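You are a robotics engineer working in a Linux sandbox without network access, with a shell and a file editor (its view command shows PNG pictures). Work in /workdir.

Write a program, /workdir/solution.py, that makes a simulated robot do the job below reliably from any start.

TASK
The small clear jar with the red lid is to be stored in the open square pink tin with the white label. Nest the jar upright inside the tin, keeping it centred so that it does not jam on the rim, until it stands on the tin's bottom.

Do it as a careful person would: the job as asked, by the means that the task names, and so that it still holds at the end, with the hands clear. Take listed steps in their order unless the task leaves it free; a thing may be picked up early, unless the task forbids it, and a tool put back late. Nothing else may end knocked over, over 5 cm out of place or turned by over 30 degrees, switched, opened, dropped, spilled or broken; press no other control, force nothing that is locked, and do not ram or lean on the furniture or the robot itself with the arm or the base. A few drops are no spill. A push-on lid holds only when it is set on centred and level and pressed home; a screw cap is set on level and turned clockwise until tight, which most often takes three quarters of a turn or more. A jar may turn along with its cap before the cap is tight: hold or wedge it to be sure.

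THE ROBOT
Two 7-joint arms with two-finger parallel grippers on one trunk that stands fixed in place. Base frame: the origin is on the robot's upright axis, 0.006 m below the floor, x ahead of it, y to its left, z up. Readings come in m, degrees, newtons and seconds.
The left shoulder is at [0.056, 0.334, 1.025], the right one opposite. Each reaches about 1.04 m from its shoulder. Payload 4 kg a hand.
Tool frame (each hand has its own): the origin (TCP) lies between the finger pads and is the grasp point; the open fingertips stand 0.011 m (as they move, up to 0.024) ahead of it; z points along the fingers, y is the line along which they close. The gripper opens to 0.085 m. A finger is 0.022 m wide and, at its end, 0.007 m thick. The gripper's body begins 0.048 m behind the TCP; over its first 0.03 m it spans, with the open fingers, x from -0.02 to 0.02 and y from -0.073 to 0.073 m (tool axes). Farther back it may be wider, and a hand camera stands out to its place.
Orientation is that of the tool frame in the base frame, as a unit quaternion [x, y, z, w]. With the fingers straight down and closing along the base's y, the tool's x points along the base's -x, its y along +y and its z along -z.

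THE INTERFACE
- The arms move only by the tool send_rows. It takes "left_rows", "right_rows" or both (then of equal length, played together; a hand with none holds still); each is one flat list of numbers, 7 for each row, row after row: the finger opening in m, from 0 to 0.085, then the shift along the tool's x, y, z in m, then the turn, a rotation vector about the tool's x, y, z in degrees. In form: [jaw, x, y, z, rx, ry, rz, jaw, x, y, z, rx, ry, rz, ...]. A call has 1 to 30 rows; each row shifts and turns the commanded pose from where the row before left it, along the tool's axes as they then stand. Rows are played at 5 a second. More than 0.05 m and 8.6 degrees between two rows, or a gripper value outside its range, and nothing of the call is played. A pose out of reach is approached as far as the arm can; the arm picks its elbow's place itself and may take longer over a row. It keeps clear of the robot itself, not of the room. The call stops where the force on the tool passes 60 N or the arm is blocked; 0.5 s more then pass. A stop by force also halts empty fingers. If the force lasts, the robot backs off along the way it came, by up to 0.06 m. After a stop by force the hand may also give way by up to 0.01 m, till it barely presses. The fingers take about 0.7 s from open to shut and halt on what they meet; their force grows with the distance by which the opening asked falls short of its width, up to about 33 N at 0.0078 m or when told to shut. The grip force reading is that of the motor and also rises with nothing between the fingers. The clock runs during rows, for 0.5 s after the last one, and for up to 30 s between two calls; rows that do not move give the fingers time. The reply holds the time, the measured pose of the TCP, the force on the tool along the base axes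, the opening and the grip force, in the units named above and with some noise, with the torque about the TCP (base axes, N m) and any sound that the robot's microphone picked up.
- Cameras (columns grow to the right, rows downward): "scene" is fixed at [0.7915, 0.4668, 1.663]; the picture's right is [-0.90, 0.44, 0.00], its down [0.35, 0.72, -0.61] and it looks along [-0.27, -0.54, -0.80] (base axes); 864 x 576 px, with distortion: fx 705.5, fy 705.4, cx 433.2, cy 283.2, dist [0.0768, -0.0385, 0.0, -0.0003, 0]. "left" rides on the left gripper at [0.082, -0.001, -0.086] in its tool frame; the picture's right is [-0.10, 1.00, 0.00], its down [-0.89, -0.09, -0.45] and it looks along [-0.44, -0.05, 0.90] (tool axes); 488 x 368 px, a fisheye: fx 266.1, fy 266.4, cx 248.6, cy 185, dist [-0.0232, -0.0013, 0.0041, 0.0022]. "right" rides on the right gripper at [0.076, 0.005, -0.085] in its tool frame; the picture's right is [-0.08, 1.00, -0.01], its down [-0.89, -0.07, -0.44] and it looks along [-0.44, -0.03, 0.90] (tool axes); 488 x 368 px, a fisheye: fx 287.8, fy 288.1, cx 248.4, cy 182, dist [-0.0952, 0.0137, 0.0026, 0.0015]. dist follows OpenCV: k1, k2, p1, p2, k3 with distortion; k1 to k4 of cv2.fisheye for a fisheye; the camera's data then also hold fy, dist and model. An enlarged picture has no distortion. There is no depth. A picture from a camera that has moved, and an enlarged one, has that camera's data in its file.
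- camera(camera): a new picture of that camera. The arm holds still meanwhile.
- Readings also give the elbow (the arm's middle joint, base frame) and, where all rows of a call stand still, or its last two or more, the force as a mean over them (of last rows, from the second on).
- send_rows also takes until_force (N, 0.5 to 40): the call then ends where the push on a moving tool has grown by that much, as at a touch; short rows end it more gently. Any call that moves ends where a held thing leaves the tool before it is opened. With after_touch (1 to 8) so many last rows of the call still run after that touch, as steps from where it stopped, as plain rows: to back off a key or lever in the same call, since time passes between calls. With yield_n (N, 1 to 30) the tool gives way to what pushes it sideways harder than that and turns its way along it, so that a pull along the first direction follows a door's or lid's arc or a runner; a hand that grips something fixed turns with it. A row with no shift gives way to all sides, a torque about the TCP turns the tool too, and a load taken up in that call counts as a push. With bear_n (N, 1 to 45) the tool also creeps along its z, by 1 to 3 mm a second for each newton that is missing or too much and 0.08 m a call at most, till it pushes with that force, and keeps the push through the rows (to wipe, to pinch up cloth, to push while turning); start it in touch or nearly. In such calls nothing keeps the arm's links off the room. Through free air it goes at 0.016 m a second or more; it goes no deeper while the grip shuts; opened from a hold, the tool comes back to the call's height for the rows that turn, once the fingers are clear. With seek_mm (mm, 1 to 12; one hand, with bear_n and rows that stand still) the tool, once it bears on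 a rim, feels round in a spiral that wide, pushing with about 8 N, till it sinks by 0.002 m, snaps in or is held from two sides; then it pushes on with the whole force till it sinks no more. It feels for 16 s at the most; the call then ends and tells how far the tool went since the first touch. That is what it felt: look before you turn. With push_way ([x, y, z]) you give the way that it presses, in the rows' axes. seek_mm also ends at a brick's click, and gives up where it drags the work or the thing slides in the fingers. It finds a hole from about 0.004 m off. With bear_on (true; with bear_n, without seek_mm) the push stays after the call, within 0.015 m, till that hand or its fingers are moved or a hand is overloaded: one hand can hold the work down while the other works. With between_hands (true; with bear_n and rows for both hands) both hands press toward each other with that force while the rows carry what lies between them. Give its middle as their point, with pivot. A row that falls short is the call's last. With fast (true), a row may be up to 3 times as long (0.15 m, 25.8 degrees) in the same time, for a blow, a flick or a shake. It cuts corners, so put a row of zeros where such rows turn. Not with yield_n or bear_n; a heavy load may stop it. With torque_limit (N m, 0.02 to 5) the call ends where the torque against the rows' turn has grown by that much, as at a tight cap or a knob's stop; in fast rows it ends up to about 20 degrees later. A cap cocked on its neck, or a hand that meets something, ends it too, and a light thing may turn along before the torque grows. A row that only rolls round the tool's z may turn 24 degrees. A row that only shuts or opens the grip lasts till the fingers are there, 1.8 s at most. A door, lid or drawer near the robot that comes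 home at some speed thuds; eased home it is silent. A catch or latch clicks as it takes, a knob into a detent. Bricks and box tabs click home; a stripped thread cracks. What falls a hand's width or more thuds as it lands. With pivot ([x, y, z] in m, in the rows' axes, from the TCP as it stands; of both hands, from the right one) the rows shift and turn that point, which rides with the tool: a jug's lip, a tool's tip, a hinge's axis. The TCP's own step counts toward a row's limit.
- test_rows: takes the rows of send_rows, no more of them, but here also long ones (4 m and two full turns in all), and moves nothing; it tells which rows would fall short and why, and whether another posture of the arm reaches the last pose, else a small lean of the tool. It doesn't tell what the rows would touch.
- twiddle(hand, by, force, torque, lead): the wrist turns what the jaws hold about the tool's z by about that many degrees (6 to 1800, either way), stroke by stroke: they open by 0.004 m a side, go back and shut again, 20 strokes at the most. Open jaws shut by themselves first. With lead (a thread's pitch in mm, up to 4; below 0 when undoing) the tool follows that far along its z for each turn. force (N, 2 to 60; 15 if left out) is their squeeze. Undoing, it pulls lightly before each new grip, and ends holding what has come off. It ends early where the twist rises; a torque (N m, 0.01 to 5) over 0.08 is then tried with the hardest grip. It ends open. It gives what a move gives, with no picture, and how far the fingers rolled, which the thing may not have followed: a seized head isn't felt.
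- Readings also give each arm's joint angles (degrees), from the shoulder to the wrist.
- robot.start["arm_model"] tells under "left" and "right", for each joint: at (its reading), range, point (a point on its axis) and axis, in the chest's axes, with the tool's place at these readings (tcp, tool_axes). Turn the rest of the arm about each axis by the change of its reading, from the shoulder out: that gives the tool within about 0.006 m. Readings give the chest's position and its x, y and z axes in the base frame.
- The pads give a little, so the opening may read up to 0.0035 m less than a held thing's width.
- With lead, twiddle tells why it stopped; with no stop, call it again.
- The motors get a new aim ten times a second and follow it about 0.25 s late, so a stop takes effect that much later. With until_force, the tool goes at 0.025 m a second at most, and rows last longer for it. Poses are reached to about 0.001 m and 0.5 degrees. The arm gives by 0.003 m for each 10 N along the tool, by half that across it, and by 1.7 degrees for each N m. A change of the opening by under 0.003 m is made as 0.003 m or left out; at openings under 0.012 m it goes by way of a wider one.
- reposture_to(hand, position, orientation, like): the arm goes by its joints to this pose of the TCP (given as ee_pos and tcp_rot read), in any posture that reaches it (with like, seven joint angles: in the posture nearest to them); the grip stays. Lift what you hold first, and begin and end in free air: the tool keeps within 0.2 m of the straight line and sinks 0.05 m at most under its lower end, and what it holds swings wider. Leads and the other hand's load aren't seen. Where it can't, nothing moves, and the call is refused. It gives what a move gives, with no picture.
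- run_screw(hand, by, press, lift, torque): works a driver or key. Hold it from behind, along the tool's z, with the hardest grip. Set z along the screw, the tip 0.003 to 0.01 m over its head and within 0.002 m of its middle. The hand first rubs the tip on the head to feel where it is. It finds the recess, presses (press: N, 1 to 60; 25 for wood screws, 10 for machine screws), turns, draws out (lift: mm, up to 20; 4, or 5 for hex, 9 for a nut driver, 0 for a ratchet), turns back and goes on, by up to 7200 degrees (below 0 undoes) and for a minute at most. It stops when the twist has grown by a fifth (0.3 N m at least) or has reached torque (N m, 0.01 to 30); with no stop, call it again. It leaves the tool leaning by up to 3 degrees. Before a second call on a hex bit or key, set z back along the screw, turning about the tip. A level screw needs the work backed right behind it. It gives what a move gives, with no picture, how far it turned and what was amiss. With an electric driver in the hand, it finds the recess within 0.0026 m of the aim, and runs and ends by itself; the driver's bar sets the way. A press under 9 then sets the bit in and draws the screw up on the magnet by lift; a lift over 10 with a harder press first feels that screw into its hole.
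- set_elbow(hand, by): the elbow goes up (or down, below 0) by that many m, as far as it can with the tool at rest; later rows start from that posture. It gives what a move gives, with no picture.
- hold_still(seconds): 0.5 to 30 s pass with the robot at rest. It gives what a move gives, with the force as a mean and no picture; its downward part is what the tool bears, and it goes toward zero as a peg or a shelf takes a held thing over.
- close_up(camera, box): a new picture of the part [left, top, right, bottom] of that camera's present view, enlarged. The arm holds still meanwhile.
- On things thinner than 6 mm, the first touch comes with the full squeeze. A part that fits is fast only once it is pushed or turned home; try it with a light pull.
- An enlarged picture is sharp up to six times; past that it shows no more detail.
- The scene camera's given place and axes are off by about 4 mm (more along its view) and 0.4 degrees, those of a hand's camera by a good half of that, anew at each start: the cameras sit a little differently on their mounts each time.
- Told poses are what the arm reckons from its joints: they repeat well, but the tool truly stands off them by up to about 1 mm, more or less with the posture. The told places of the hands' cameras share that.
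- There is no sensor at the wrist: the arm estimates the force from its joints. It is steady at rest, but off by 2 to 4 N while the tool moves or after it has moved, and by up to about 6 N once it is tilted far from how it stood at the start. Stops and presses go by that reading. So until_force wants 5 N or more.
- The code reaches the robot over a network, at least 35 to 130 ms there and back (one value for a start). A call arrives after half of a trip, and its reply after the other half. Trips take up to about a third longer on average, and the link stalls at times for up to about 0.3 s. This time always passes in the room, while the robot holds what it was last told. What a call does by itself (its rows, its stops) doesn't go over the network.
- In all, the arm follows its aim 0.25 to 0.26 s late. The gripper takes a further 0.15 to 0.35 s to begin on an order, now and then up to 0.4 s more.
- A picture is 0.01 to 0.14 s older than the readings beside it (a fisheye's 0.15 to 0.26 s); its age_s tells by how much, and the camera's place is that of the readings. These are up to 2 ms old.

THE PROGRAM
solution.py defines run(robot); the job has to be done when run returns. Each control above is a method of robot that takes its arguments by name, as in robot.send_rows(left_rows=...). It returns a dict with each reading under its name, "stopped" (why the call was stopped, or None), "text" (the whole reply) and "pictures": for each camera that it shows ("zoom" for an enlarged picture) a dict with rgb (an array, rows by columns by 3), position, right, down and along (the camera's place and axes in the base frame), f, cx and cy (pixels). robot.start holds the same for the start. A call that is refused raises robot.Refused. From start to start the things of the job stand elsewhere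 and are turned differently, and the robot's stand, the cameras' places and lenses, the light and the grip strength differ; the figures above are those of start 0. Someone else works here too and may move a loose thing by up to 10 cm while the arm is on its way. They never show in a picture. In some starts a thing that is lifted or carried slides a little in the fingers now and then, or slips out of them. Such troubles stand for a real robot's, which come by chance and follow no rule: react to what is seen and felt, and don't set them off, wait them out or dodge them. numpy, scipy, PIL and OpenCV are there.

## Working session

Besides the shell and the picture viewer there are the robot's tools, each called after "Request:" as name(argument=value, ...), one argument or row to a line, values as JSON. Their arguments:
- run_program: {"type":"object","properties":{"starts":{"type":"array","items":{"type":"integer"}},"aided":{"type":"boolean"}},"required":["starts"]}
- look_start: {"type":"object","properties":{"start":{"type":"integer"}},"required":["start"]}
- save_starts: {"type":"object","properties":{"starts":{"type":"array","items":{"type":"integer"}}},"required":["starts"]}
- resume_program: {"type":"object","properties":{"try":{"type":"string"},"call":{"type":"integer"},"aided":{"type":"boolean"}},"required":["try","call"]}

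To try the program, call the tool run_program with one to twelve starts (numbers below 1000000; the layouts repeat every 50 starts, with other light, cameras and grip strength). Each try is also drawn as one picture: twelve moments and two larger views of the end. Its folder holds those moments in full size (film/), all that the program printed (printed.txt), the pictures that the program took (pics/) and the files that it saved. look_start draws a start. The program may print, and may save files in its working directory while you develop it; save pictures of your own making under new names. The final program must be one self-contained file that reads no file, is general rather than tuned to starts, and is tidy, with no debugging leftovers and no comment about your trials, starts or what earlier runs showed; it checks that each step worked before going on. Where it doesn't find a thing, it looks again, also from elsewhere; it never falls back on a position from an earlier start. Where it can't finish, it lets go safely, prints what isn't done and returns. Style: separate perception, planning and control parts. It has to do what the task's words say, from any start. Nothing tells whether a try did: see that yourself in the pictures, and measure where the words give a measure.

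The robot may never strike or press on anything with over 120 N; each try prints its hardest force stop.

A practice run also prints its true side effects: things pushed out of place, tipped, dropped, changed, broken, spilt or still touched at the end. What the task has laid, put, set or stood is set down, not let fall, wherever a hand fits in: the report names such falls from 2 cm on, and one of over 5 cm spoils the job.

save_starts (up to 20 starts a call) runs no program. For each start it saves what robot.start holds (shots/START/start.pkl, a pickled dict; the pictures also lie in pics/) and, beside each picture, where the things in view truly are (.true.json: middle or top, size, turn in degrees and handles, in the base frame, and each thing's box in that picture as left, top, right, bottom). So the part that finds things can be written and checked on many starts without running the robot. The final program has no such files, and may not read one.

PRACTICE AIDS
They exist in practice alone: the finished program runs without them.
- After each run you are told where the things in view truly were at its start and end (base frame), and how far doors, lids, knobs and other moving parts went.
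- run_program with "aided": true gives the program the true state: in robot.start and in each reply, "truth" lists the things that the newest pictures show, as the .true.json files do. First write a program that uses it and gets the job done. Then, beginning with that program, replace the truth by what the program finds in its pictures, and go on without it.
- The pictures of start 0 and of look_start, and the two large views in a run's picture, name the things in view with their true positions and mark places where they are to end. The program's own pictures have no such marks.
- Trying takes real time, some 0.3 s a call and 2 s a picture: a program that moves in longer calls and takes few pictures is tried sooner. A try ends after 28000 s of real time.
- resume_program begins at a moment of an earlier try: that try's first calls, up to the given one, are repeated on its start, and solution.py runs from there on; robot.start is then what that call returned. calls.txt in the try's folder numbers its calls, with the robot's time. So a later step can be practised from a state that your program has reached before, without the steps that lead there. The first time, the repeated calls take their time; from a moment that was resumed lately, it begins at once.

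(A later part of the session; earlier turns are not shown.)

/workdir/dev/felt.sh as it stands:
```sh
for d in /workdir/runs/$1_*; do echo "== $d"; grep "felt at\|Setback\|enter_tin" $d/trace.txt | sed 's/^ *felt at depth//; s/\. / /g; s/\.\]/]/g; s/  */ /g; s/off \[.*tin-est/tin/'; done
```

Request:
run_program(
  starts=[1,2,7,10,11,12,17,23],
  aided=true,
)

```text
start 1: the program ran to its end; ended at 373 s after 344 calls; force stops 0; side effects: jar tipped; tea tin was pushed out of place; picture: runs/021_start1/film.png
truly, at the start (base frame, m): trim jar middle [0.813, -0.038, 0.838], turned 128.0 degrees; tea tin middle [0.656, -0.146, 0.847], turned -29.0 degrees; sponge middle [0.692, 0.11, 0.807]; flask cup middle [0.862, 0.192, 1.022], turned -52.0 degrees
truly, at the end (base frame, m): trim jar middle [0.759, -0.077, 0.93], turned 116.0 degrees; tea tin middle [0.743, -0.076, 0.847], turned -29.0 degrees
truly, parts that move: kettle lid turns from 0 (shut) to 82 (open) degrees: -0 at the start, -0 to -0 on the way, -0 at the end
tilt -4 | ** t=56.6 tea tin moved [-4. -1.  0.] since t=53.4 | ** t=63.6 tea tin moved [1. 0. 4.] since t=62.5 | ** t=66.4 tea tin moved [ 1. -1. -5.] since t=64.3 | ** t=98.2 tea tin moved [0. 1. 4.] since t=97.1 | ** t=101.2 tea tin moved [ 1.  0. -5.] since t=99.2 | ** t=103.4 tea tin moved [-1.  0.  5.] since t=102.3 | ** t=106.0 tea tin moved [-1.  0. -5.] since t=104.1 | 107s enter_tin:the jar catches on the tin's rim. h=103 r=2 | ** t=110.2 tea tin moved [74. 76. 26.] since t=107.1 | ** t=112.2 tea tin moved [ 17.  -6. -26.] since t=110.2 | 126s measure:the tin is not where it seemed to be | 163s survey:no upright tin is to be seen. | 204s survey:no upright tin is to be seen. | 244s survey:no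 upright tin is to be seen. | 286s survey:no upright tin is to be seen. | 328s survey:no upright tin is to be seen. | 369s survey:no upright tin is to be seen. | Not done: the jar does not stand in the tin, as no upright tin is to b

start 2: the program ran to its end; ended at 119 s after 110 calls; force stops 0; side effects: none; picture: runs/021_start2/film.png
truly, at the start (base frame, m): trim jar middle [0.582, 0.175, 0.85], turned -136.0 degrees; tea tin middle [0.76, -0.158, 0.859], turned 44.0 degrees; flask cup middle [0.738, 0.118, 1.034], turned 54.0 degrees; sponge middle [0.697, -0.062, 0.819]; vacuum flask middle [0.738, 0.118, 0.929], turned 54.0 degrees
truly, at the end (base frame, m): trim jar middle [0.763, -0.158, 0.854], turned 178.0 degrees; tea tin middle [0.763, -0.158, 0.859], turned 43.0 degrees; sponge middle [0.697, -0.062, 0.819]; flask cup middle [0.738, 0.118, 1.034], turned 54.0 degrees; vacuum flask middle [0.738, 0.118, 0.929], turned 54.0 degrees; lid middle [0.945, -0.103, 0.811], turned 101.0 degrees; teaspoon middle [0.882, -0.333, 0.81], turned 6.0 degrees; tap spout middle [0.529, 0.783, 1.133], turned to 0.0 degrees (shut 0.0, open 60.0); enamel mug middle [1.013, 0.121, 0.842], turned 132.0 degrees
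truly, parts that move: tap spout turns from 0 (shut) to 60 (open) degrees: 0 at the start, 0 to 0 on the way, 0 at the end
** t=33.1 trim jar moved [-49. -49.   0.] since t=31.4 | ** t=35.1 trim jar moved [-18. -17.   0.] since t=33.1 | 36s lid_in_hand:the lid is not where it belongs betw | tilt 3 | Done: the jar stands upright on the tin's bottom.

start 7: the program ran to its end; ended at 249 s after 225 calls; force stops 0; side effects: none; picture: runs/021_start7/film.png
truly, at the start (base frame, m): trim jar middle [0.769, 0.286, 0.849], turned 172.0 degrees; tea tin middle [0.824, 0.062, 0.858], turned 170.0 degrees
truly, at the end (base frame, m): trim jar middle [0.822, 0.061, 0.853], turned 142.0 degrees; tea tin middle [0.822, 0.061, 0.858], turned 169.0 degrees; flask cup middle [0.846, 0.204, 1.034], turned 2.0 degrees; vacuum flask middle [0.846, 0.204, 0.928], turned 2.0 degrees; sponge middle [0.7, 0.183, 0.818]; lid middle [0.913, -0.163, 0.811], turned -31.0 degrees; enamel mug middle [1.054, 0.011, 0.842], turned 130.0 degrees; teaspoon middle [0.821, -0.269, 0.809], turned 50.0 degrees; enamel mug middle [1.132, 0.164, 0.842], turned 80.0 degrees
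tilt 4 | 113s enter_tin:the jar catches on the tin's rim. h=111 r=2 | 161s measure:the hand was held up on its way. | 185s grasp:the fingers did not get round the li | Done: the jar stands upright on the tin's bottom.

start 10: the program ran to its end; ended at 122 s after 130 calls; force stops 0; side effects: none; picture: runs/021_start10/film.png
truly, at the start (base frame, m): trim jar middle [0.567, 0.147, 0.838], turned -176.0 degrees; tea tin middle [0.795, -0.142, 0.847], turned 142.0 degrees; flask cup middle [0.618, 0.28, 1.023], turned 22.0 degrees; vacuum flask middle [0.618, 0.28, 0.917], turned 22.0 degrees
truly, at the end (base frame, m): trim jar middle [0.805, -0.141, 0.842], turned 151.0 degrees; tea tin middle [0.805, -0.141, 0.847], turned 142.0 degrees; teaspoon middle [0.859, -0.278, 0.798], turned 103.0 degrees; sponge middle [0.669, 0.033, 0.807]; lid middle [0.885, -0.033, 0.8], turned 9.0 degrees; tap spout middle [0.475, 0.852, 1.121], turned to 0.0 degrees (shut 0.0, open 60.0); flask cup middle [0.618, 0.28, 1.023], turned 22.0 degrees; kettle middle [1.169, -0.15, 0.905], turned -30.0 degrees
truly, parts that move: tap spout turns from 0 (shut) to 60 (open) degrees: 0 at the start, 0 to 0 on the way, 0 at the end; kettle lid turns from 0 (shut) to 82 (open) degrees: -0 at the start, -0 to -0 on the way, -0 at the end; kettle switch turns from 0 (shut) to 14 (open) degrees: 0 at the start, 0 to 0 on the way, 0 at the end; lunch box lid turns from 0 (shut) to 105 (open) degrees: -0 at the start, -0 to -0 on the way, -0 at the end
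tilt 5.5 | ** t=58.8 tea tin moved [4. 1. 1.] since t=56.8 | ** t=64.0 tea tin moved [4. 0. 0.] since t=62.0 | Done: the jar stands upright on the tin's bottom.

start 11: the program ran to its end; ended at 84 s after 74 calls; force stops 0; side effects: none; picture: runs/021_start11/film.png
truly, at the start (base frame, m): trim jar middle [0.768, 0.193, 0.845], turned -149.0 degrees; tea tin middle [0.751, -0.095, 0.854], turned -60.0 degrees
truly, at the end (base frame, m): trim jar middle [0.751, -0.094, 0.849], turned -159.0 degrees; tea tin middle [0.751, -0.094, 0.854], turned -60.0 degrees; sponge middle [0.731, 0.074, 0.814]; flask cup middle [0.93, 0.081, 1.03], turned -2.0 degrees; vacuum flask middle [0.93, 0.081, 0.924], turned -2.0 degrees; teaspoon middle [0.759, -0.332, 0.805], turned 51.0 degrees; lid middle [0.888, -0.263, 0.807], turned 31.0 degrees; enamel mug middle [1.092, -0.02, 0.838], turned 46.0 degrees
tilt 2 | Done: the jar stands upright on the tin's bottom.

start 12: the program ran to its end; ended at 109 s after 99 calls; force stops 0; side effects: none; picture: runs/021_start12/film.png
truly, at the start (base frame, m): trim jar middle [0.725, 0.236, 0.84], turned 69.0 degrees; tea tin middle [0.736, -0.204, 0.849], turned 99.0 degrees
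truly, at the end (base frame, m): trim jar middle [0.741, -0.21, 0.844], turned 36.0 degrees; tea tin middle [0.741, -0.21, 0.849], turned 99.0 degrees; sponge middle [0.789, -0.013, 0.809]; teaspoon middle [0.764, -0.365, 0.8], turned -27.0 degrees; lid middle [0.917, -0.24, 0.802], turned -16.0 degrees; enamel mug middle [1.092, -0.155, 0.833], turned 90.0 degrees
truly, parts that move: kettle lid turns from 0 (shut) to 82 (open) degrees: -0 at the start, -0 to -0 on the way, -0 at the end; lunch box lid turns from 0 (shut) to 105 (open) degrees: -0 at the start, -0 to -0 on the way, -0 at the end; kettle switch turns from 0 (shut) to 14 (open) degrees: 0 at the start, 0 to 0 on the way, 0 at the end
** t=30.4 trim jar moved [-7. -3.  0.] since t=28.1 | ** t=31.5 trim jar moved [-43. -13.   0.] since t=30.4 | tilt 4 | Done: the jar stands upright on the tin's bottom.

start 17: the program ran to its end; ended at 209 s after 206 calls; force stops 0; side effects: sponge was pushed out of place; picture: runs/021_start17/film.png
truly, at the start (base frame, m): trim jar middle [0.725, 0.254, 0.84], turned 151.0 degrees; tea tin middle [0.833, -0.033, 0.849], turned -179.0 degrees
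truly, at the end (base frame, m): trim jar middle [0.765, -0.015, 0.844], turned 138.0 degrees; tea tin middle [0.765, -0.015, 0.849], turned -177.0 degrees; sponge middle [0.832, 0.189, 0.809]; flask cup middle [0.971, 0.242, 1.024], turned -53.0 degrees; vacuum flask middle [0.971, 0.242, 0.919], turned -53.0 degrees; lid middle [0.972, -0.127, 0.801], turned -25.0 degrees; teaspoon middle [0.879, -0.198, 0.799], turned -17.0 degrees
truly, parts that move: lunch box lid turns from 0 (shut) to 105 (open) degrees: -0 at the start, -0 to -0 on the way, -0 at the end; kettle lid turns from 0 (shut) to 82 (open) degrees: -0 at the start, -0 to -0 on the way, -0 at the end
** t=21.4 tea tin moved [-5.  2.  0.] since t=19.0 | ** t=22.5 tea tin moved [-56.  24.   0.] since t=21.4 | tilt -2.5 | 113s enter_tin:the jar catches on the tin's rim. h=105 r=1 | ** t=124.7 sponge moved [37. 36. -2.] since t=122.8 | Done: the jar stands upright on the tin's bottom.

start 23: the program ran to its end; ended at 175 s after 172 calls; force stops 0; side effects: none; picture: runs/021_start23/film.png
truly, at the start (base frame, m): trim jar middle [0.746, 0.057, 0.845], turned 59.0 degrees; tea tin middle [0.608, -0.031, 0.854], turned -76.0 degrees; sponge middle [0.631, 0.101, 0.814]; flask cup middle [0.837, 0.109, 1.029], turned -6.0 degrees
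truly, at the end (base frame, m): trim jar middle [0.592, -0.095, 0.849], turned 24.0 degrees; tea tin middle [0.592, -0.095, 0.854], turned -75.0 degrees; sponge middle [0.631, 0.101, 0.814]; flask cup middle [0.837, 0.109, 1.029], turned -6.0 degrees; vacuum flask middle [0.837, 0.109, 0.924], turned -6.0 degrees; lid middle [0.813, -0.23, 0.806], turned -54.0 degrees; teaspoon middle [0.661, -0.377, 0.805], turned -46.0 degrees
** t=22.7 tea tin moved [-1. -5.  0.] since t=20.3 | ** t=23.8 tea tin moved [-15. -61.   0.] since t=22.7 | tilt -4 | 53s carry:the jar is not in the fingers. h=45 r=117 | 90s carry:the jar is not in the fingers. h=43 r=181 | Done: the jar stands upright on the tin's bottom.
```

```bash
cd /workdir && sh dev/felt.sh 021
```

```text
== /workdir/runs/021_start1
 12.4 true 15 tin [-4.1 0.5] tilt 4 0 relyaw 9 tinyaw -30.0 head 16.3 lean 25.8
 8.4 true 11 tin [-1.5 -1.3] tilt 7 0 relyaw 9 tinyaw -30.0 head 16.2 lean 23.0
 8.0 true 10 tin [ 0.3 -1.9] tilt 6 0 relyaw 8 tinyaw -26.0 head 19.4 lean 23.2
 5.8 true 8 tin [-0.2 -0.6] tilt 7 0 relyaw 3 tinyaw -27.0 head 12.7 lean 22.9
 5.3 true 8 tin [-0.2 -0.7] tilt 7 0 relyaw 17 tinyaw -27.0 head 9.0 lean 22.8
 6.0 true 8 tin [-0.3 -0.6] tilt 7 0 relyaw 13 tinyaw -27.0 head 22.9 lean 23.2
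 5.6 true 8 tin [-0.4 -0.6] tilt 7 0 relyaw 15 tinyaw -27.0 head 25.3 lean 23.0
 5.9 true 8 tin [-0.7 -1.5] tilt 7 0 relyaw 12 tinyaw -27.0 head 21.8 lean 23.0
 8.4 true 11 tin [-1.5 -1.3] tilt 7 0 relyaw 9 tinyaw -28.0 head 17.9 lean 23.2
 8.2 true 10 tin [-0.5 -1.6] tilt 7 0 relyaw 9 tinyaw -32.0 head 14.0 lean 22.8
 8.0 true 10 tin [-2.4 -1.2] tilt 7 0 relyaw 9 tinyaw -35.0 head 11.0 lean 23.0
Setback: the jar catches on the tin's rim.
 -2.5 true 0 tin [105.2 41.2] tilt 4 0 relyaw 9 tinyaw -30.0 head 15.9 lean 25.8
Setback: the tin is not where it seemed to be.
Setback: no upright tin is to be seen.
Setback: no upright tin is to be seen.
Setback: no upright tin is to be seen.
Setback: no upright tin is to be seen.
Setback: no upright tin is to be seen.
Setback: no upright tin is to be seen.
== /workdir/runs/021_start10
 2.3 true 2 tin [ 0.7 -1.1] tilt 6 0 relyaw 8 tinyaw 142.0 head 7.9 lean 33.0
 7.1 true 8 tin [ 4.8 -0.9] tilt 5 1 relyaw 12 tinyaw 141.0 head 11.4 lean 31.6
 7.6 true 8 tin [ 8.8 -0.6] tilt 6 0 relyaw 5 tinyaw 141.0 head 4.2 lean 33.0
 8.0 true 7 tin [ 7.8 -1 ] tilt 6 0 relyaw 3 tinyaw 139.0 head 0.7 lean 32.5
 7.3 true 7 tin [ 6.4 -2.7] tilt 6 0 relyaw 17 tinyaw 139.0 head 14.9 lean 32.6
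 7.1 true 7 tin [ 6.6 -1.9] tilt 5 0 relyaw 1 tinyaw 139.0 head 16.9 lean 32.2
 7.1 true 7 tin [ 6.9 -0.6] tilt 6 0 relyaw 17 tinyaw 138.0 head 13.5 lean 32.6
 7.6 true 7 tin [ 6.8 -1.1] tilt 5 0 relyaw 13 tinyaw 138.0 head 9.6 lean 32.4
 11.7 true 11 tin [ 7.8 -0.7] tilt 5 0 relyaw 9 tinyaw 139.0 head 5.8 lean 32.5
 20.9 true 21 tin [ 7.7 -1.8] tilt 2 0 relyaw 9 tinyaw 139.0 head 6.0 lean 29.6
t=105.7 enter_tin depth 28.0 offdiag 3
 80.1 true 81 tin [10.7 -2 ] tilt 0 0 relyaw 9 tinyaw 138.0 head 5.7 lean 26.7
== /workdir/runs/021_start11
 5.8 true 7 tin [ 2.3 -0.4] tilt 2 1 relyaw 15 tinyaw -60.0 head -16.0 lean 37.9
 5.6 true 7 tin [3.1 0.6] tilt 2 1 relyaw 0 tinyaw -60.0 head -12.0 lean 38.2
t=66.9 enter_tin depth 28.1 offdiag -6
 80.0 true 80 tin [1.7 1.6] tilt 1 0 relyaw 9 tinyaw -58.0 head -19.4 lean 38.0
== /workdir/runs/021_start12
 5.8 true 8 tin [ 2.6 -0.3] tilt 3 2 relyaw 17 tinyaw 100.0 head -35.4 lean 46.2
 5.8 true 6 tin [ 4.8 -0.2] tilt 3 1 relyaw 4 tinyaw 99.0 head -32.2 lean 45.6
 6.4 true 7 tin [ 5.4 -0.4] tilt 3 1 relyaw 15 tinyaw 99.0 head -39.1 lean 46.3
 12.0 true 11 tin [3.3 0.7] tilt 2 0 relyaw 10 tinyaw 100.0 head -42.6 lean 45.5
t=89.5 enter_tin depth 27.8 offdiag -9
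 87.0 true 87 tin [ 8.9 -0.9] tilt 0 0 relyaw 9 tinyaw 101.0 head -42.5 lean 43.5
== /workdir/runs/021_start17
 6.0 true 7 tin [-3.1 1 ] tilt 3 0 relyaw 9 tinyaw -177.0 head 46.8 lean 39.3
 6.6 true 7 tin [-3 1.2] tilt 3 0 relyaw 12 tinyaw -177.0 head 50.0 lean 39.6
 6.1 true 7 tin [-3.1 0.8] tilt 3 0 relyaw 5 tinyaw -177.0 head 43.2 lean 39.4
 6.2 true 6 tin [-3.2 0.7] tilt 3 0 relyaw 2 tinyaw -177.0 head 40.0 lean 39.7
 6.3 true 7 tin [-4.3 1.6] tilt 4 0 relyaw 16 tinyaw -177.0 head 53.8 lean 39.9
 6.7 true 7 tin [-5.1 1.2] tilt 4 0 relyaw 0 tinyaw -177.0 head 55.6 lean 39.3
 6.7 true 7 tin [-5.2 0.9] tilt 4 0 relyaw 14 tinyaw -177.0 head 52.1 lean 39.5
 8.3 true 8 tin [-5.9 1.3] tilt 4 0 relyaw 11 tinyaw -177.0 head 48.8 lean 39.6
 7.9 true 8 tin [-5.9 1 ] tilt 4 0 relyaw 7 tinyaw -177.0 head 45.3 lean 39.7
 7.2 true 7 tin [-6 0.6] tilt 5 0 relyaw 4 tinyaw -178.0 head 41.4 lean 39.1
Setback: the jar catches on the tin's rim.
 111.4 true 112 tin [-5.9 1.1] tilt 4 0 relyaw 10 tinyaw -178.0 head 46.5 lean 39.7
 4.8 true 6 tin [1 1] tilt 0 0 relyaw 15 tinyaw -178.0 head -43.2 lean 33.3
 4.5 true 5 tin [ 1 -0.5] tilt 0 0 relyaw 1 tinyaw -178.0 head -39.5 lean 32.9
t=192.2 enter_tin depth 28.3 offdiag -6
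 80.8 true 82 tin [ 1.8 -3.8] tilt 0 0 relyaw 9 tinyaw -176.0 head -46.8 lean 32.9
== /workdir/runs/021_start2
Setback: the lid is not where it belongs between the fingers.
 6.2 true 7 tin [1.4 0.3] tilt 3 1 relyaw 13 tinyaw 44.0 head -0.9 lean 26.9
 6.3 true 6 tin [2.5 1.2] tilt 3 0 relyaw 16 tinyaw 44.0 head 2.8 lean 27.1
 18.7 true 19 tin [3.3 1.5] tilt 2 0 relyaw 9 tinyaw 44.0 head -4.4 lean 27.0
t=103.0 enter_tin depth 29.4 offdiag -3
 81.7 true 81 tin [3.4 0.5] tilt 0 0 relyaw 9 tinyaw 44.0 head -4.4 lean 24.5
== /workdir/runs/021_start23
Setback: the jar is not in the fingers.
Setback: the jar is not in the fingers.
 2.9 true 6 tin [ 0.5 -0.4] tilt 1 0 relyaw 1 tinyaw -75.0 head -30.3 lean 23.9
 4.9 true 6 tin [ 0.5 -0.4] tilt 1 0 relyaw 5 tinyaw -75.0 head -26.2 lean 24.0
 4.7 true 6 tin [1.4 0.2] tilt 1 0 relyaw 16 tinyaw -75.0 head -33.6 lean 24.1
 5.6 true 6 tin [1.4 0.3] tilt 1 0 relyaw 12 tinyaw -75.0 head -37.2 lean 24.1
t=158.8 enter_tin depth 27.8 offdiag 8
 81.8 true 82 tin [1 0.8] tilt 0 0 relyaw 9 tinyaw -76.0 head -23.1 lean 24.2
== /workdir/runs/021_start7
 2.0 true 2 tin [0.1 0.6] tilt 4 0 relyaw 1 tinyaw 171.0 head -53.3 lean 46.1
 1.4 true 1 tin [0.1 0.6] tilt 5 0 relyaw 4 tinyaw 171.0 head -50.4 lean 46.4
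 1.6 true 1 tin [0 0.6] tilt 4 0 relyaw 15 tinyaw 171.0 head -57.1 lean 45.8
 1.5 true 1 tin [-0 0.6] tilt 4 0 relyaw 11 tinyaw 171.0 head -60.9 lean 45.9
 1.9 true 3 tin [0.1 0.6] tilt 4 0 relyaw 8 tinyaw 171.0 head -47.0 lean 45.7
 1.7 true 1 tin [0.1 0.6] tilt 5 0 relyaw 9 tinyaw 171.0 head -44.5 lean 46.4
 1.3 true 1 tin [0.1 0.6] tilt 4 0 relyaw 6 tinyaw 171.0 head -48.5 lean 45.5
 1.5 true 2 tin [0.1 0.6] tilt 5 0 relyaw 3 tinyaw 171.0 head -51.6 lean 46.3
 2.1 true 1 tin [0 0.6] tilt 5 0 relyaw 16 tinyaw 171.0 head -55.8 lean 45.9
 1.6 true 2 tin [-0 0.6] tilt 5 0 relyaw 13 tinyaw 171.0 head -58.9 lean 46.1
Setback: the jar catches on the tin's rim.
 111.2 true 111 tin [0 0.6] tilt 4 0 relyaw 0 tinyaw 171.0 head -54.0 lean 45.7
Setback: the hand was held up on its way.
Setback: the fingers did not get round the lid.
t=231.4 enter_tin depth 28.2 offdiag 0
 82.4 true 82 tin [-0.9 0.4] tilt 1 0 relyaw 9 tinyaw 169.0 head 35.5 lean 41.8
```

```bash
cd /workdir && wc -l src/*.py && cat src/a_head.py src/c_planning.py src/d_control.py
```

```text
   94 src/a_head.py
  430 src/b_perception.py
  183 src/c_planning.py
  117 src/d_control.py
  336 src/e_job.py
 1160 total
"""Nest the red-lidded jar upright in the open pink tin.

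One hand measures the tin and the jar with its camera, pinches the jar by the
lid and lowers it into the tin with the fingers over two opposite corners. The
hand leans as far as its reach demands while the jar stays upright.

Parts: perception, planning, control, and the job that ties them together.
Lengths are in metres and angles in radians, in the base frame unless noted.
"""
from contextlib import suppress
from dataclasses import dataclass, replace
from functools import partial

import cv2
import numpy as np
from scipy.optimize import least_squares
from scipy.spatial.transform import Rotation

DEG = np.pi / 180
UP = np.array([0.0, 0.0, 1.0])

# Nominal sizes. They seed the search; heights and scales are then measured.
COUNTER_HEIGHT = 0.80
WORK_CENTRE, WORK_SPAN = (0.65, 0.0), 0.52
JAR_HEIGHT, JAR_RADIUS = 0.095, 0.034
LID_RADIUS, LID_DEPTH = 0.0288, 0.019
TIN_HEIGHT, TIN_HALF_WIDTH, TIN_FLOOR = 0.113, 0.0358, 0.004
TIN_RADIUS, NECK_START, NECK_END = 0.047, 0.006, 0.028
BEAD_DEPTH, BEAD_WIDTH = 0.0168, 0.0018
FLASK_HEIGHT, FLASK_RADIUS = 0.26, 0.039

# The gripper, in tool axes.
JAW_OPEN = 0.085
FINGER_HALF_WIDTH = 0.011
TIP_ON_LID, TIP_WHEN_SHUT = 0.0195, 0.024
PAD_EDGES = 0.001 * np.array([  # the edges of one open pad that its hand's camera sees
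    (-9.7, 42.5, -25.9), (-9.7, 42.5, 9.8), (9.7, 42.5, 9.8), (9.7, 50.4, 9.8),
    (9.7, 50.4, -25.9), (9.7, 45.2, -25.9), (9.7, 45.2, 9.8)])
HAND_BALLS = 0.001 * np.array([  # x, y, z and radius of balls that fill out the open hand
    (0, 48, 0, 14), (0, -48, 0, 14), (0, 52, -30, 20), (0, -52, -30, 20), (0, 50, -65, 26), (0, -50, -65, 26),
    (0, 0, -90, 40), (-38, 0, -105, 26), (80, 0, -103, 32), (60, 25, -155, 30), (60, -25, -155, 30),
    (0, 0, -135, 45), (0, 0, -190, 50), (0, 0, -250, 55), (0, 0, -310, 60)])
HAND_CAMERA, HAND_SIGHT = np.array([0.08, 0.0, -0.085]), np.array([-0.35, 0.0, 0.94])

# Moves.
ROW_TIME, ROW_TURN, ROWS_PER_CALL = 0.2, 7 * DEG, 30
TRAVEL_SPEED, CARRY_SPEED, LIFT_SPEED, FEEL_SPEED, CREEP_SPEED = 0.18, 0.15, 0.06, 0.02, 0.01
TOUCH_FORCE, PUSH_FORCE = 8, 18

# Choices.
LEANS, EASY_LEAN = np.arange(15, 61, 3) * DEG, 24 * DEG
PINCH_DEPTH = 0.02      # the pads take the lid's whole height, so a small slide does not lose it
RELEASE_GAP = 0.0065
CARRY_HEIGHT = 0.045    # of the jar's base: clear of flat things, low enough to land upright
BESIDE_TIN = 0.105      # from the tin's middle to where the jar is raised
RIM_GAP = 0.018         # between the raised jar and the tin's rim
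FAR, NEAR = 0.32, 0.19  # from the hand's camera to what it measures
TWISTS = np.array([3.6, -3.6, -7.2, 7.2, 9, 5.4, 1.8, -1.8, -5.4]) * DEG
ROCKS = np.array([-3, -6, 3, 6, 0]) * DEG
LOOKOUTS = [(0.55, 0.2), (0.8, 0.2), (0.75, -0.15), (0.55, -0.15)]
IMPOSSIBLE = 100        # the cost of a pose that is out of reach or hits something
LEAST_SCORE = {"jar": 0.72, "tin": 0.55}
PATIENCE = 20           # a setback with the jar in hand uses up 1 of this, any other 3


def level(angle):
    """Level unit vector(s) at this angle from the base's x."""
    return np.stack([np.cos(angle), np.sin(angle), np.zeros_like(angle)], axis=-1)


def unit(vectors):
    return vectors / np.linalg.norm(vectors, axis=-1, keepdims=True)


def bearing(vector):
    return np.arctan2(vector[1], vector[0])


def level_distance(a, b):
    return float(np.hypot(a[0] - b[0], a[1] - b[1]))


def wrap(angle, period):
    return (angle + period / 2) % period - period / 2


@dataclass
class Thing:
    """The lid or the tin: middle of its top, its turn, its size against the nominal one."""
    top: np.ndarray
    yaw: float = 0.0
    scale: float = 1.0



# ---------------------------------------------------------------------------
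# Planning
#
# A pose is [x, y, z, heading, lean]: the TCP's place, the way that the fingers
# lean toward, and how far they lean from straight down. They always close along
# a level line, with the camera on the upper side. Poses may come in arrays.
# ---------------------------------------------------------------------------

def tool_axes(poses):
    """The tool's x, y and z as columns."""
    ahead, lean = level(poses[..., 3]), poses[..., 4:]
    x = ahead * np.cos(lean) + UP * np.sin(lean)
    z = ahead * np.sin(lean) - UP * np.cos(lean)
    return np.stack([x, np.cross(z, x), z], axis=-1)


def pose_at(point, target, heading, lean):
    """The pose that brings a point of the tool to the target."""
    poses = np.stack(np.broadcast_arrays(*target, heading, lean), axis=-1).astype(float)
    poses[..., :3] -= tool_axes(poses) @ point
    return poses


def raised(poses, rise):
    return poses + [0, 0, rise, 0, 0]


def fingertip(ahead):
    """The lowest edge of the leaning fingers, in tool axes."""
    return np.array([-FINGER_HALF_WIDTH, 0, ahead])


def pinch_point(lean):
    """Where the lid's top belongs in tool axes, so that the pads' lowest part takes its edge."""
    down = np.array([-np.sin(lean), 0, np.cos(lean)])
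    inset = 0.004
    patch = np.array([(inset - FINGER_HALF_WIDTH) * min(1, lean / (30 * DEG)), 0, TIP_ON_LID - inset])
    return patch + (inset - PINCH_DEPTH) * down


def grasp_poses(lid, heading, lean):
    """Over the lid and round the lid."""
    grasp = pose_at(pinch_point(lean), lid.top, heading, lean)
    return np.stack([raised(grasp, PINCH_DEPTH + 0.04), grasp])


def nesting_poses(lid, tin, heading, lean):
    """With the jar held: over the tin and down in it."""
    down = pose_at(pinch_point(lean), tin.top, heading, lean)
    return np.stack([raised(down, RIM_GAP + lid.scale * JAR_HEIGHT), down])


@dataclass
class Post:
    """An obstacle as an upright cylinder, with the room to leave round it."""
    top: np.ndarray
    radius: float
    room: float


class Planner:
    """Picks poses and ways for one arm: within its reach and clear of the obstacles."""

    def __init__(self, start, hand):
        model = start["arm_model"][hand]
        joints = np.array([*model["point"][1::2], model["tcp"]])
        self.shoulder = start["chest position"] + joints[0] @ np.array(start["chest axes"])
        self.upper_arm, self.forearm, self.hand = np.linalg.norm(np.diff(joints, axis=0), axis=1)
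        self.reach = self.upper_arm + self.forearm - 0.022

    def headings(self, target):
        """Headings that keep the last joint well inside its range, and the cost of each."""
        offsets = np.arange(-110, 111, 1.0) * DEG
        return bearing(target - self.shoulder) + offsets, 0.4 * offsets ** 2

    def strain(self, poses, posts, loaded=False):
        """0 for an easy pose, about 1 at the edge of reach or room, over IMPOSSIBLE beyond."""
        axes, tcp = tool_axes(poses), poses[..., :3]
        wrist = tcp - self.hand * axes[..., 2]
        span = np.linalg.norm(wrist - self.shoulder, axis=-1, keepdims=True)
        line = (wrist - self.shoulder) / span
        along = (span ** 2 + self.upper_arm ** 2 - self.forearm ** 2) / (2 * span)
        rise = np.sqrt(np.maximum(self.upper_arm ** 2 - along ** 2, 0))
        elbow = self.shoulder + along * line + rise * unit(UP - line * line[..., 2:])
        bend = np.arccos(np.clip((unit(wrist - elbow) * axes[..., 2]).sum(axis=-1), -1, 1))
        margins = [(self.reach - span[..., 0]) / 0.035, (span[..., 0] - 0.28) / 0.05,
                   (np.linalg.norm((wrist - self.shoulder)[..., :2], axis=-1) - 0.12) / 0.05,
                   (117 * DEG - bend) / (6 * DEG)]

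        balls = [(tcp + axes @ ball[:3], ball[3]) for ball in HAND_BALLS]
        balls += [(wrist + share * (elbow - wrist), 0.055) for share in (0.25, 0.5, 0.75)]
        if loaded:
            balls += [(tcp - depth * UP, JAR_RADIUS + 0.004) for depth in (0.025, 0.056)]
        centres = np.stack([centre for centre, _ in balls], axis=-2)
        radii = np.array([radius for _, radius in balls])
        for post in posts:
            beside = np.linalg.norm((centres - post.top)[..., :2], axis=-1) - post.radius
            above = centres[..., 2] - post.top[2]
            gaps = np.where((beside > 0) & (above > 0), np.hypot(beside, above), np.maximum(beside, above))
            margins.append((gaps - radii).min(axis=-1) / post.room)
        margins = np.array(margins)
        return (np.maximum(1 - margins, 0) ** 2 + IMPOSSIBLE * (margins < 0)).sum(axis=0)

    def grasp(self, lid, tin, lean, posts):
        """Cost and poses of the best way to take the jar with this lean."""
        headings, costs = self.headings(lid.top)
        poses = grasp_poses(lid, headings, lean)
        costs = costs + self.strain(poses, [*posts, Post(tin.top, TIN_RADIUS, 0.01)]).max(axis=0)
        return costs.min(), poses[:, costs.argmin()]

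    def nesting(self, lid, tin, lean, posts):
        """Cost and poses of the best way into the tin; the fingers get deepest in its corners."""
        headings, costs = self.headings(tin.top)
        poses = nesting_poses(lid, tin, headings, lean)
        off_corners = np.abs(wrap(headings - tin.yaw - 45 * DEG, 90 * DEG))
        costs = costs + 3 * np.minimum(off_corners / (15 * DEG), 1) ** 2 + self.strain(poses, posts, True).max(axis=0)
        return costs.min(), poses[:, costs.argmin()]

    def lean(self, lid, tin, posts):
        """Cost and angle of the lean that best serves both the grasp and the nesting."""
        return min((self.grasp(lid, tin, lean, posts)[0] + self.nesting(lid, tin, lean, posts)[0]
                    + 4 * (lean - EASY_LEAN) ** 2, lean) for lean in LEANS)

    def vantage(self, target, distance, heading, lean, posts):
        """A pose, turned about like this, that has the target in view at that distance."""
        headings, costs = self.headings(target)
        poses = pose_at(HAND_CAMERA + distance * HAND_SIGHT, target, headings[::5], LEANS[:, None])
        costs = 0.1 * costs[::5] + ((poses[..., 3:] - [heading, lean]) ** 2).sum(axis=-1) + self.strain(poses, posts)
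        return poses.reshape(-1, 5)[costs.argmin()]

    def drawn_in(self, direction, heading):
        """Pose(s) near the shoulder and above all the things, with the fingers straight down."""
        return pose_at(np.zeros(3), (self.shoulder + 0.29 * level(direction) + 0.17 * UP).T, heading, 0.0)

    def parking(self, camera, targets):
        """A pose beside the shoulder, away from the targets and from the fixed camera's view of them."""
        headings = np.sign(self.shoulder[1]) * np.arange(55, 111, 5) * DEG
        poses = self.drawn_in(headings, headings)
        hands = poses[:, None, :3] + np.linspace(0, self.hand, 4)[:, None] * UP
        sight_lines = np.linspace(camera, targets, 30).reshape(-1, 1, 1, 3)
        gaps = np.linalg.norm(hands - sight_lines, axis=-1).min(axis=(0, 2))
        return poses[np.minimum(gaps, 0.3).argmax()]

    def carry(self, start, over, tin, posts, hazard_at):
        """Poses on a level way from start to a spot beside the tin, where the jar is to be raised.

        The way keeps over bare counter where it can, so that a jar that slips is not lost.
        None if there is no clear way.
        """
        spots = np.tile(over, (24, 1, 1))
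        spots[:, 0, :3] += BESIDE_TIN * level(np.arange(24) * 15 * DEG)
        ends = spots.copy()
        ends[..., 2] = start[2]
        bends = (start + ends) / 2 + np.pad(level_grid(0.0, 0.175, 0.035).reshape(-1, 3), ((0, 0), (0, 2)))
        ways = np.stack(np.broadcast_arrays(start, bends, ends, spots, over)).reshape(5, -1, 5)
        legs = np.diff(ways, axis=0)
        poses = ways[:-1] + np.linspace(0, 1, 8)[1:, None, None, None] * legs
        strains = self.strain(poses, [*posts, Post(tin.top, TIN_RADIUS, 0.012)], True).max(axis=(0, 1))
        lengths = np.linalg.norm(legs[..., :3], axis=-1)
        costs = (lengths * (1 + 6 * hazard_at(poses[..., :3]).mean(axis=0))).sum(axis=0)
        best = np.argmin(costs + 0.5 * strains ** 2)
        return ways[1:3, best] if strains[best] < IMPOSSIBLE else None

    def route(self, start, goal, posts):
        """Poses on a short, clear way to the goal; None if there is no such way."""
        shares = np.linspace(0, 1, 10)[1:, None, None, None]
        scatter = np.random.default_rng(0)
        way = np.linspace(start, goal, 4)
        allowed = max(IMPOSSIBLE, self.strain(start, posts) + 0.5)
        for spread in (0, 0.15, 0.1, 0.06, 0.04, 0.025, 0.015):
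            ways = np.repeat(way[:, None], 80 if spread else 1, axis=1)
            ways[1:3, 1:] += spread * scatter.normal(size=ways[1:3, 1:].shape) * [1, 1, 1, 4, 0]
            legs = np.diff(ways, axis=0)
            strains = self.strain(ways[:-1] + shares * legs, posts)
            worst = strains.max(axis=(0, 1))
            lengths = np.linalg.norm(legs * [1, 1, 1, 0.1, 0.1], axis=-1).sum(axis=0)
            best = np.argmin(lengths + strains.mean(axis=(0, 1)) + 2 * worst)
            way = ways[:, best]
            if not spread and worst[best] <= self.strain(way[[0, -1]], posts).max() + 0.01:
                break
        return way[1:] if worst[best] < allowed else None


# ---------------------------------------------------------------------------
# Control
# ---------------------------------------------------------------------------

class Arm:
    """One arm: its readings, its moves, its fingers and its camera."""

    def __init__(self, robot, hand):
        self.robot, self.hand = robot, hand
        self.planner = Planner(robot.start, hand)
        self.reading = robot.start
        self.jaw = JAW_OPEN
        self.camera_score, self.camera_shift = 0.0, np.zeros(3)
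        self.joint_signs = np.sign(np.array(robot.start["arm_model"][hand]["axis"])[:, 2])
        self._aim_at_posture()

    @property
    def tcp(self):
        return np.array(self.reading[f"{self.hand}_ee_pos"])

    @property
    def axes(self):
        return Rotation.from_quat(self.reading[f"{self.hand}_tcp_rot"]).as_matrix()

    @property
    def opening(self):
        return self.reading[f"{self.hand}_opening"]

    @property
    def joints(self):
        return np.array(self.reading[f"{self.hand}_joint angles"]) * DEG

    @property
    def direction(self):
        return bearing(self.tcp - self.planner.shoulder)

    def to_base(self, point):
        return self.tcp + self.axes @ point

    def to_tool(self, point):
        return (point - self.tcp) @ self.axes

    def _aim_at_reading(self, near_heading):
        axes = self.axes
        heading = near_heading + wrap(bearing(axes[:, 0]) - near_heading, 2 * np.pi)
        self.pose = np.array([*self.tcp, heading, np.arcsin(axes[2, 0])])
        self.aimed_axes = axes

    def _aim_at_posture(self):
        """Headings are counted on through whole turns, as the last joint is."""
        self._aim_at_reading(self.direction + self.joints[6] * self.joint_signs[6])

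    def _send(self, rows, **options):
        rows = {f"{self.hand}_rows": [float(value) for row in rows for value in row]}
        self.reading = self.robot.send_rows(**rows, **options)

    def _arrives(self):
        if np.linalg.norm(self.tcp - self.pose[:3]) > 0.004:
            self.reading = self.robot.hold_still(seconds=0.5)
        return np.linalg.norm(self.tcp - self.pose[:3]) <= 0.004

    def follow(self, poses, speed, **options):
        """Goes through these poses; False if it was stopped or fell short."""
        steps = []
        for origin, goal in zip([self.pose, *poses], poses):
            shift, turn = np.linalg.norm((goal - origin)[:3]), np.linalg.norm((goal - origin)[3:])
            count = int(max(shift / (speed * ROW_TIME), turn / ROW_TURN)) + 1
            steps.extend(np.linspace(origin, goal, count + 1)[1:])
        for first in range(0, len(steps), ROWS_PER_CALL):
            rows = []
            for pose in steps[first:first + ROWS_PER_CALL]:
                turn = Rotation.from_matrix(self.aimed_axes.T @ tool_axes(pose)).as_rotvec()
                rows.append([self.jaw, *(pose - self.pose)[:3] @ self.aimed_axes, *turn / DEG])
                self.pose, self.aimed_axes = pose, tool_axes(pose)
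            self._send(rows, **options)
            if self.reading["stopped"] or not self._arrives():
                self._aim_at_reading(self.pose[3])
                return False
        return True

    def move(self, pose, speed):
        return self.follow([pose], speed)

    def feel(self, pose, speed, force=TOUCH_FORCE):
        """Goes toward the pose; True if it got there without touching anything."""
        return self.follow([pose], speed, until_force=force)

    def is_twisted(self):
        return abs(self.joints[2]) > 60 * DEG or abs(self.joints[4]) > 90 * DEG

    def untwist(self):
        """Goes by the joints to the posture with the elbow straight up, the TCP staying in place."""
        pose = np.array([*self.tcp, self.direction, 0.0])
        plain = [float(self.direction * self.joint_signs[0] / DEG), 0, 0, 80, 0, 100, 0]
        self.reading = self.robot.reposture_to(hand=self.hand, position=self.tcp.tolist(), like=plain,
                                               orientation=Rotation.from_matrix(tool_axes(pose)).as_quat().tolist())
        self._aim_at_posture()

    def set_jaw(self, opening):
        self.jaw = opening
        self._send([[opening, 0, 0, 0, 0, 0, 0]] * 3)

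    def look(self):
        """A view from the hand at rest; the open pads in it show where the camera really sits."""
        self.reading = self.robot.hold_still(seconds=0.5)
        picture = self.robot.camera(camera=self.hand)["pictures"][self.hand]
        if self.camera_score < 0.7 and self.opening > JAW_OPEN - 0.001:
            score, shift = fit_camera_shift(View(picture), self.tcp, self.axes)
            if score > max(self.camera_score, 0.5):
                self.camera_score, self.camera_shift = score, shift
        return View(picture, self.axes @ self.camera_shift)

    def look_closely(self, box):
        picture = self.robot.close_up(camera=self.hand, box=box)["pictures"]["zoom"]
        return View(picture, self.axes @ self.camera_shift)
```

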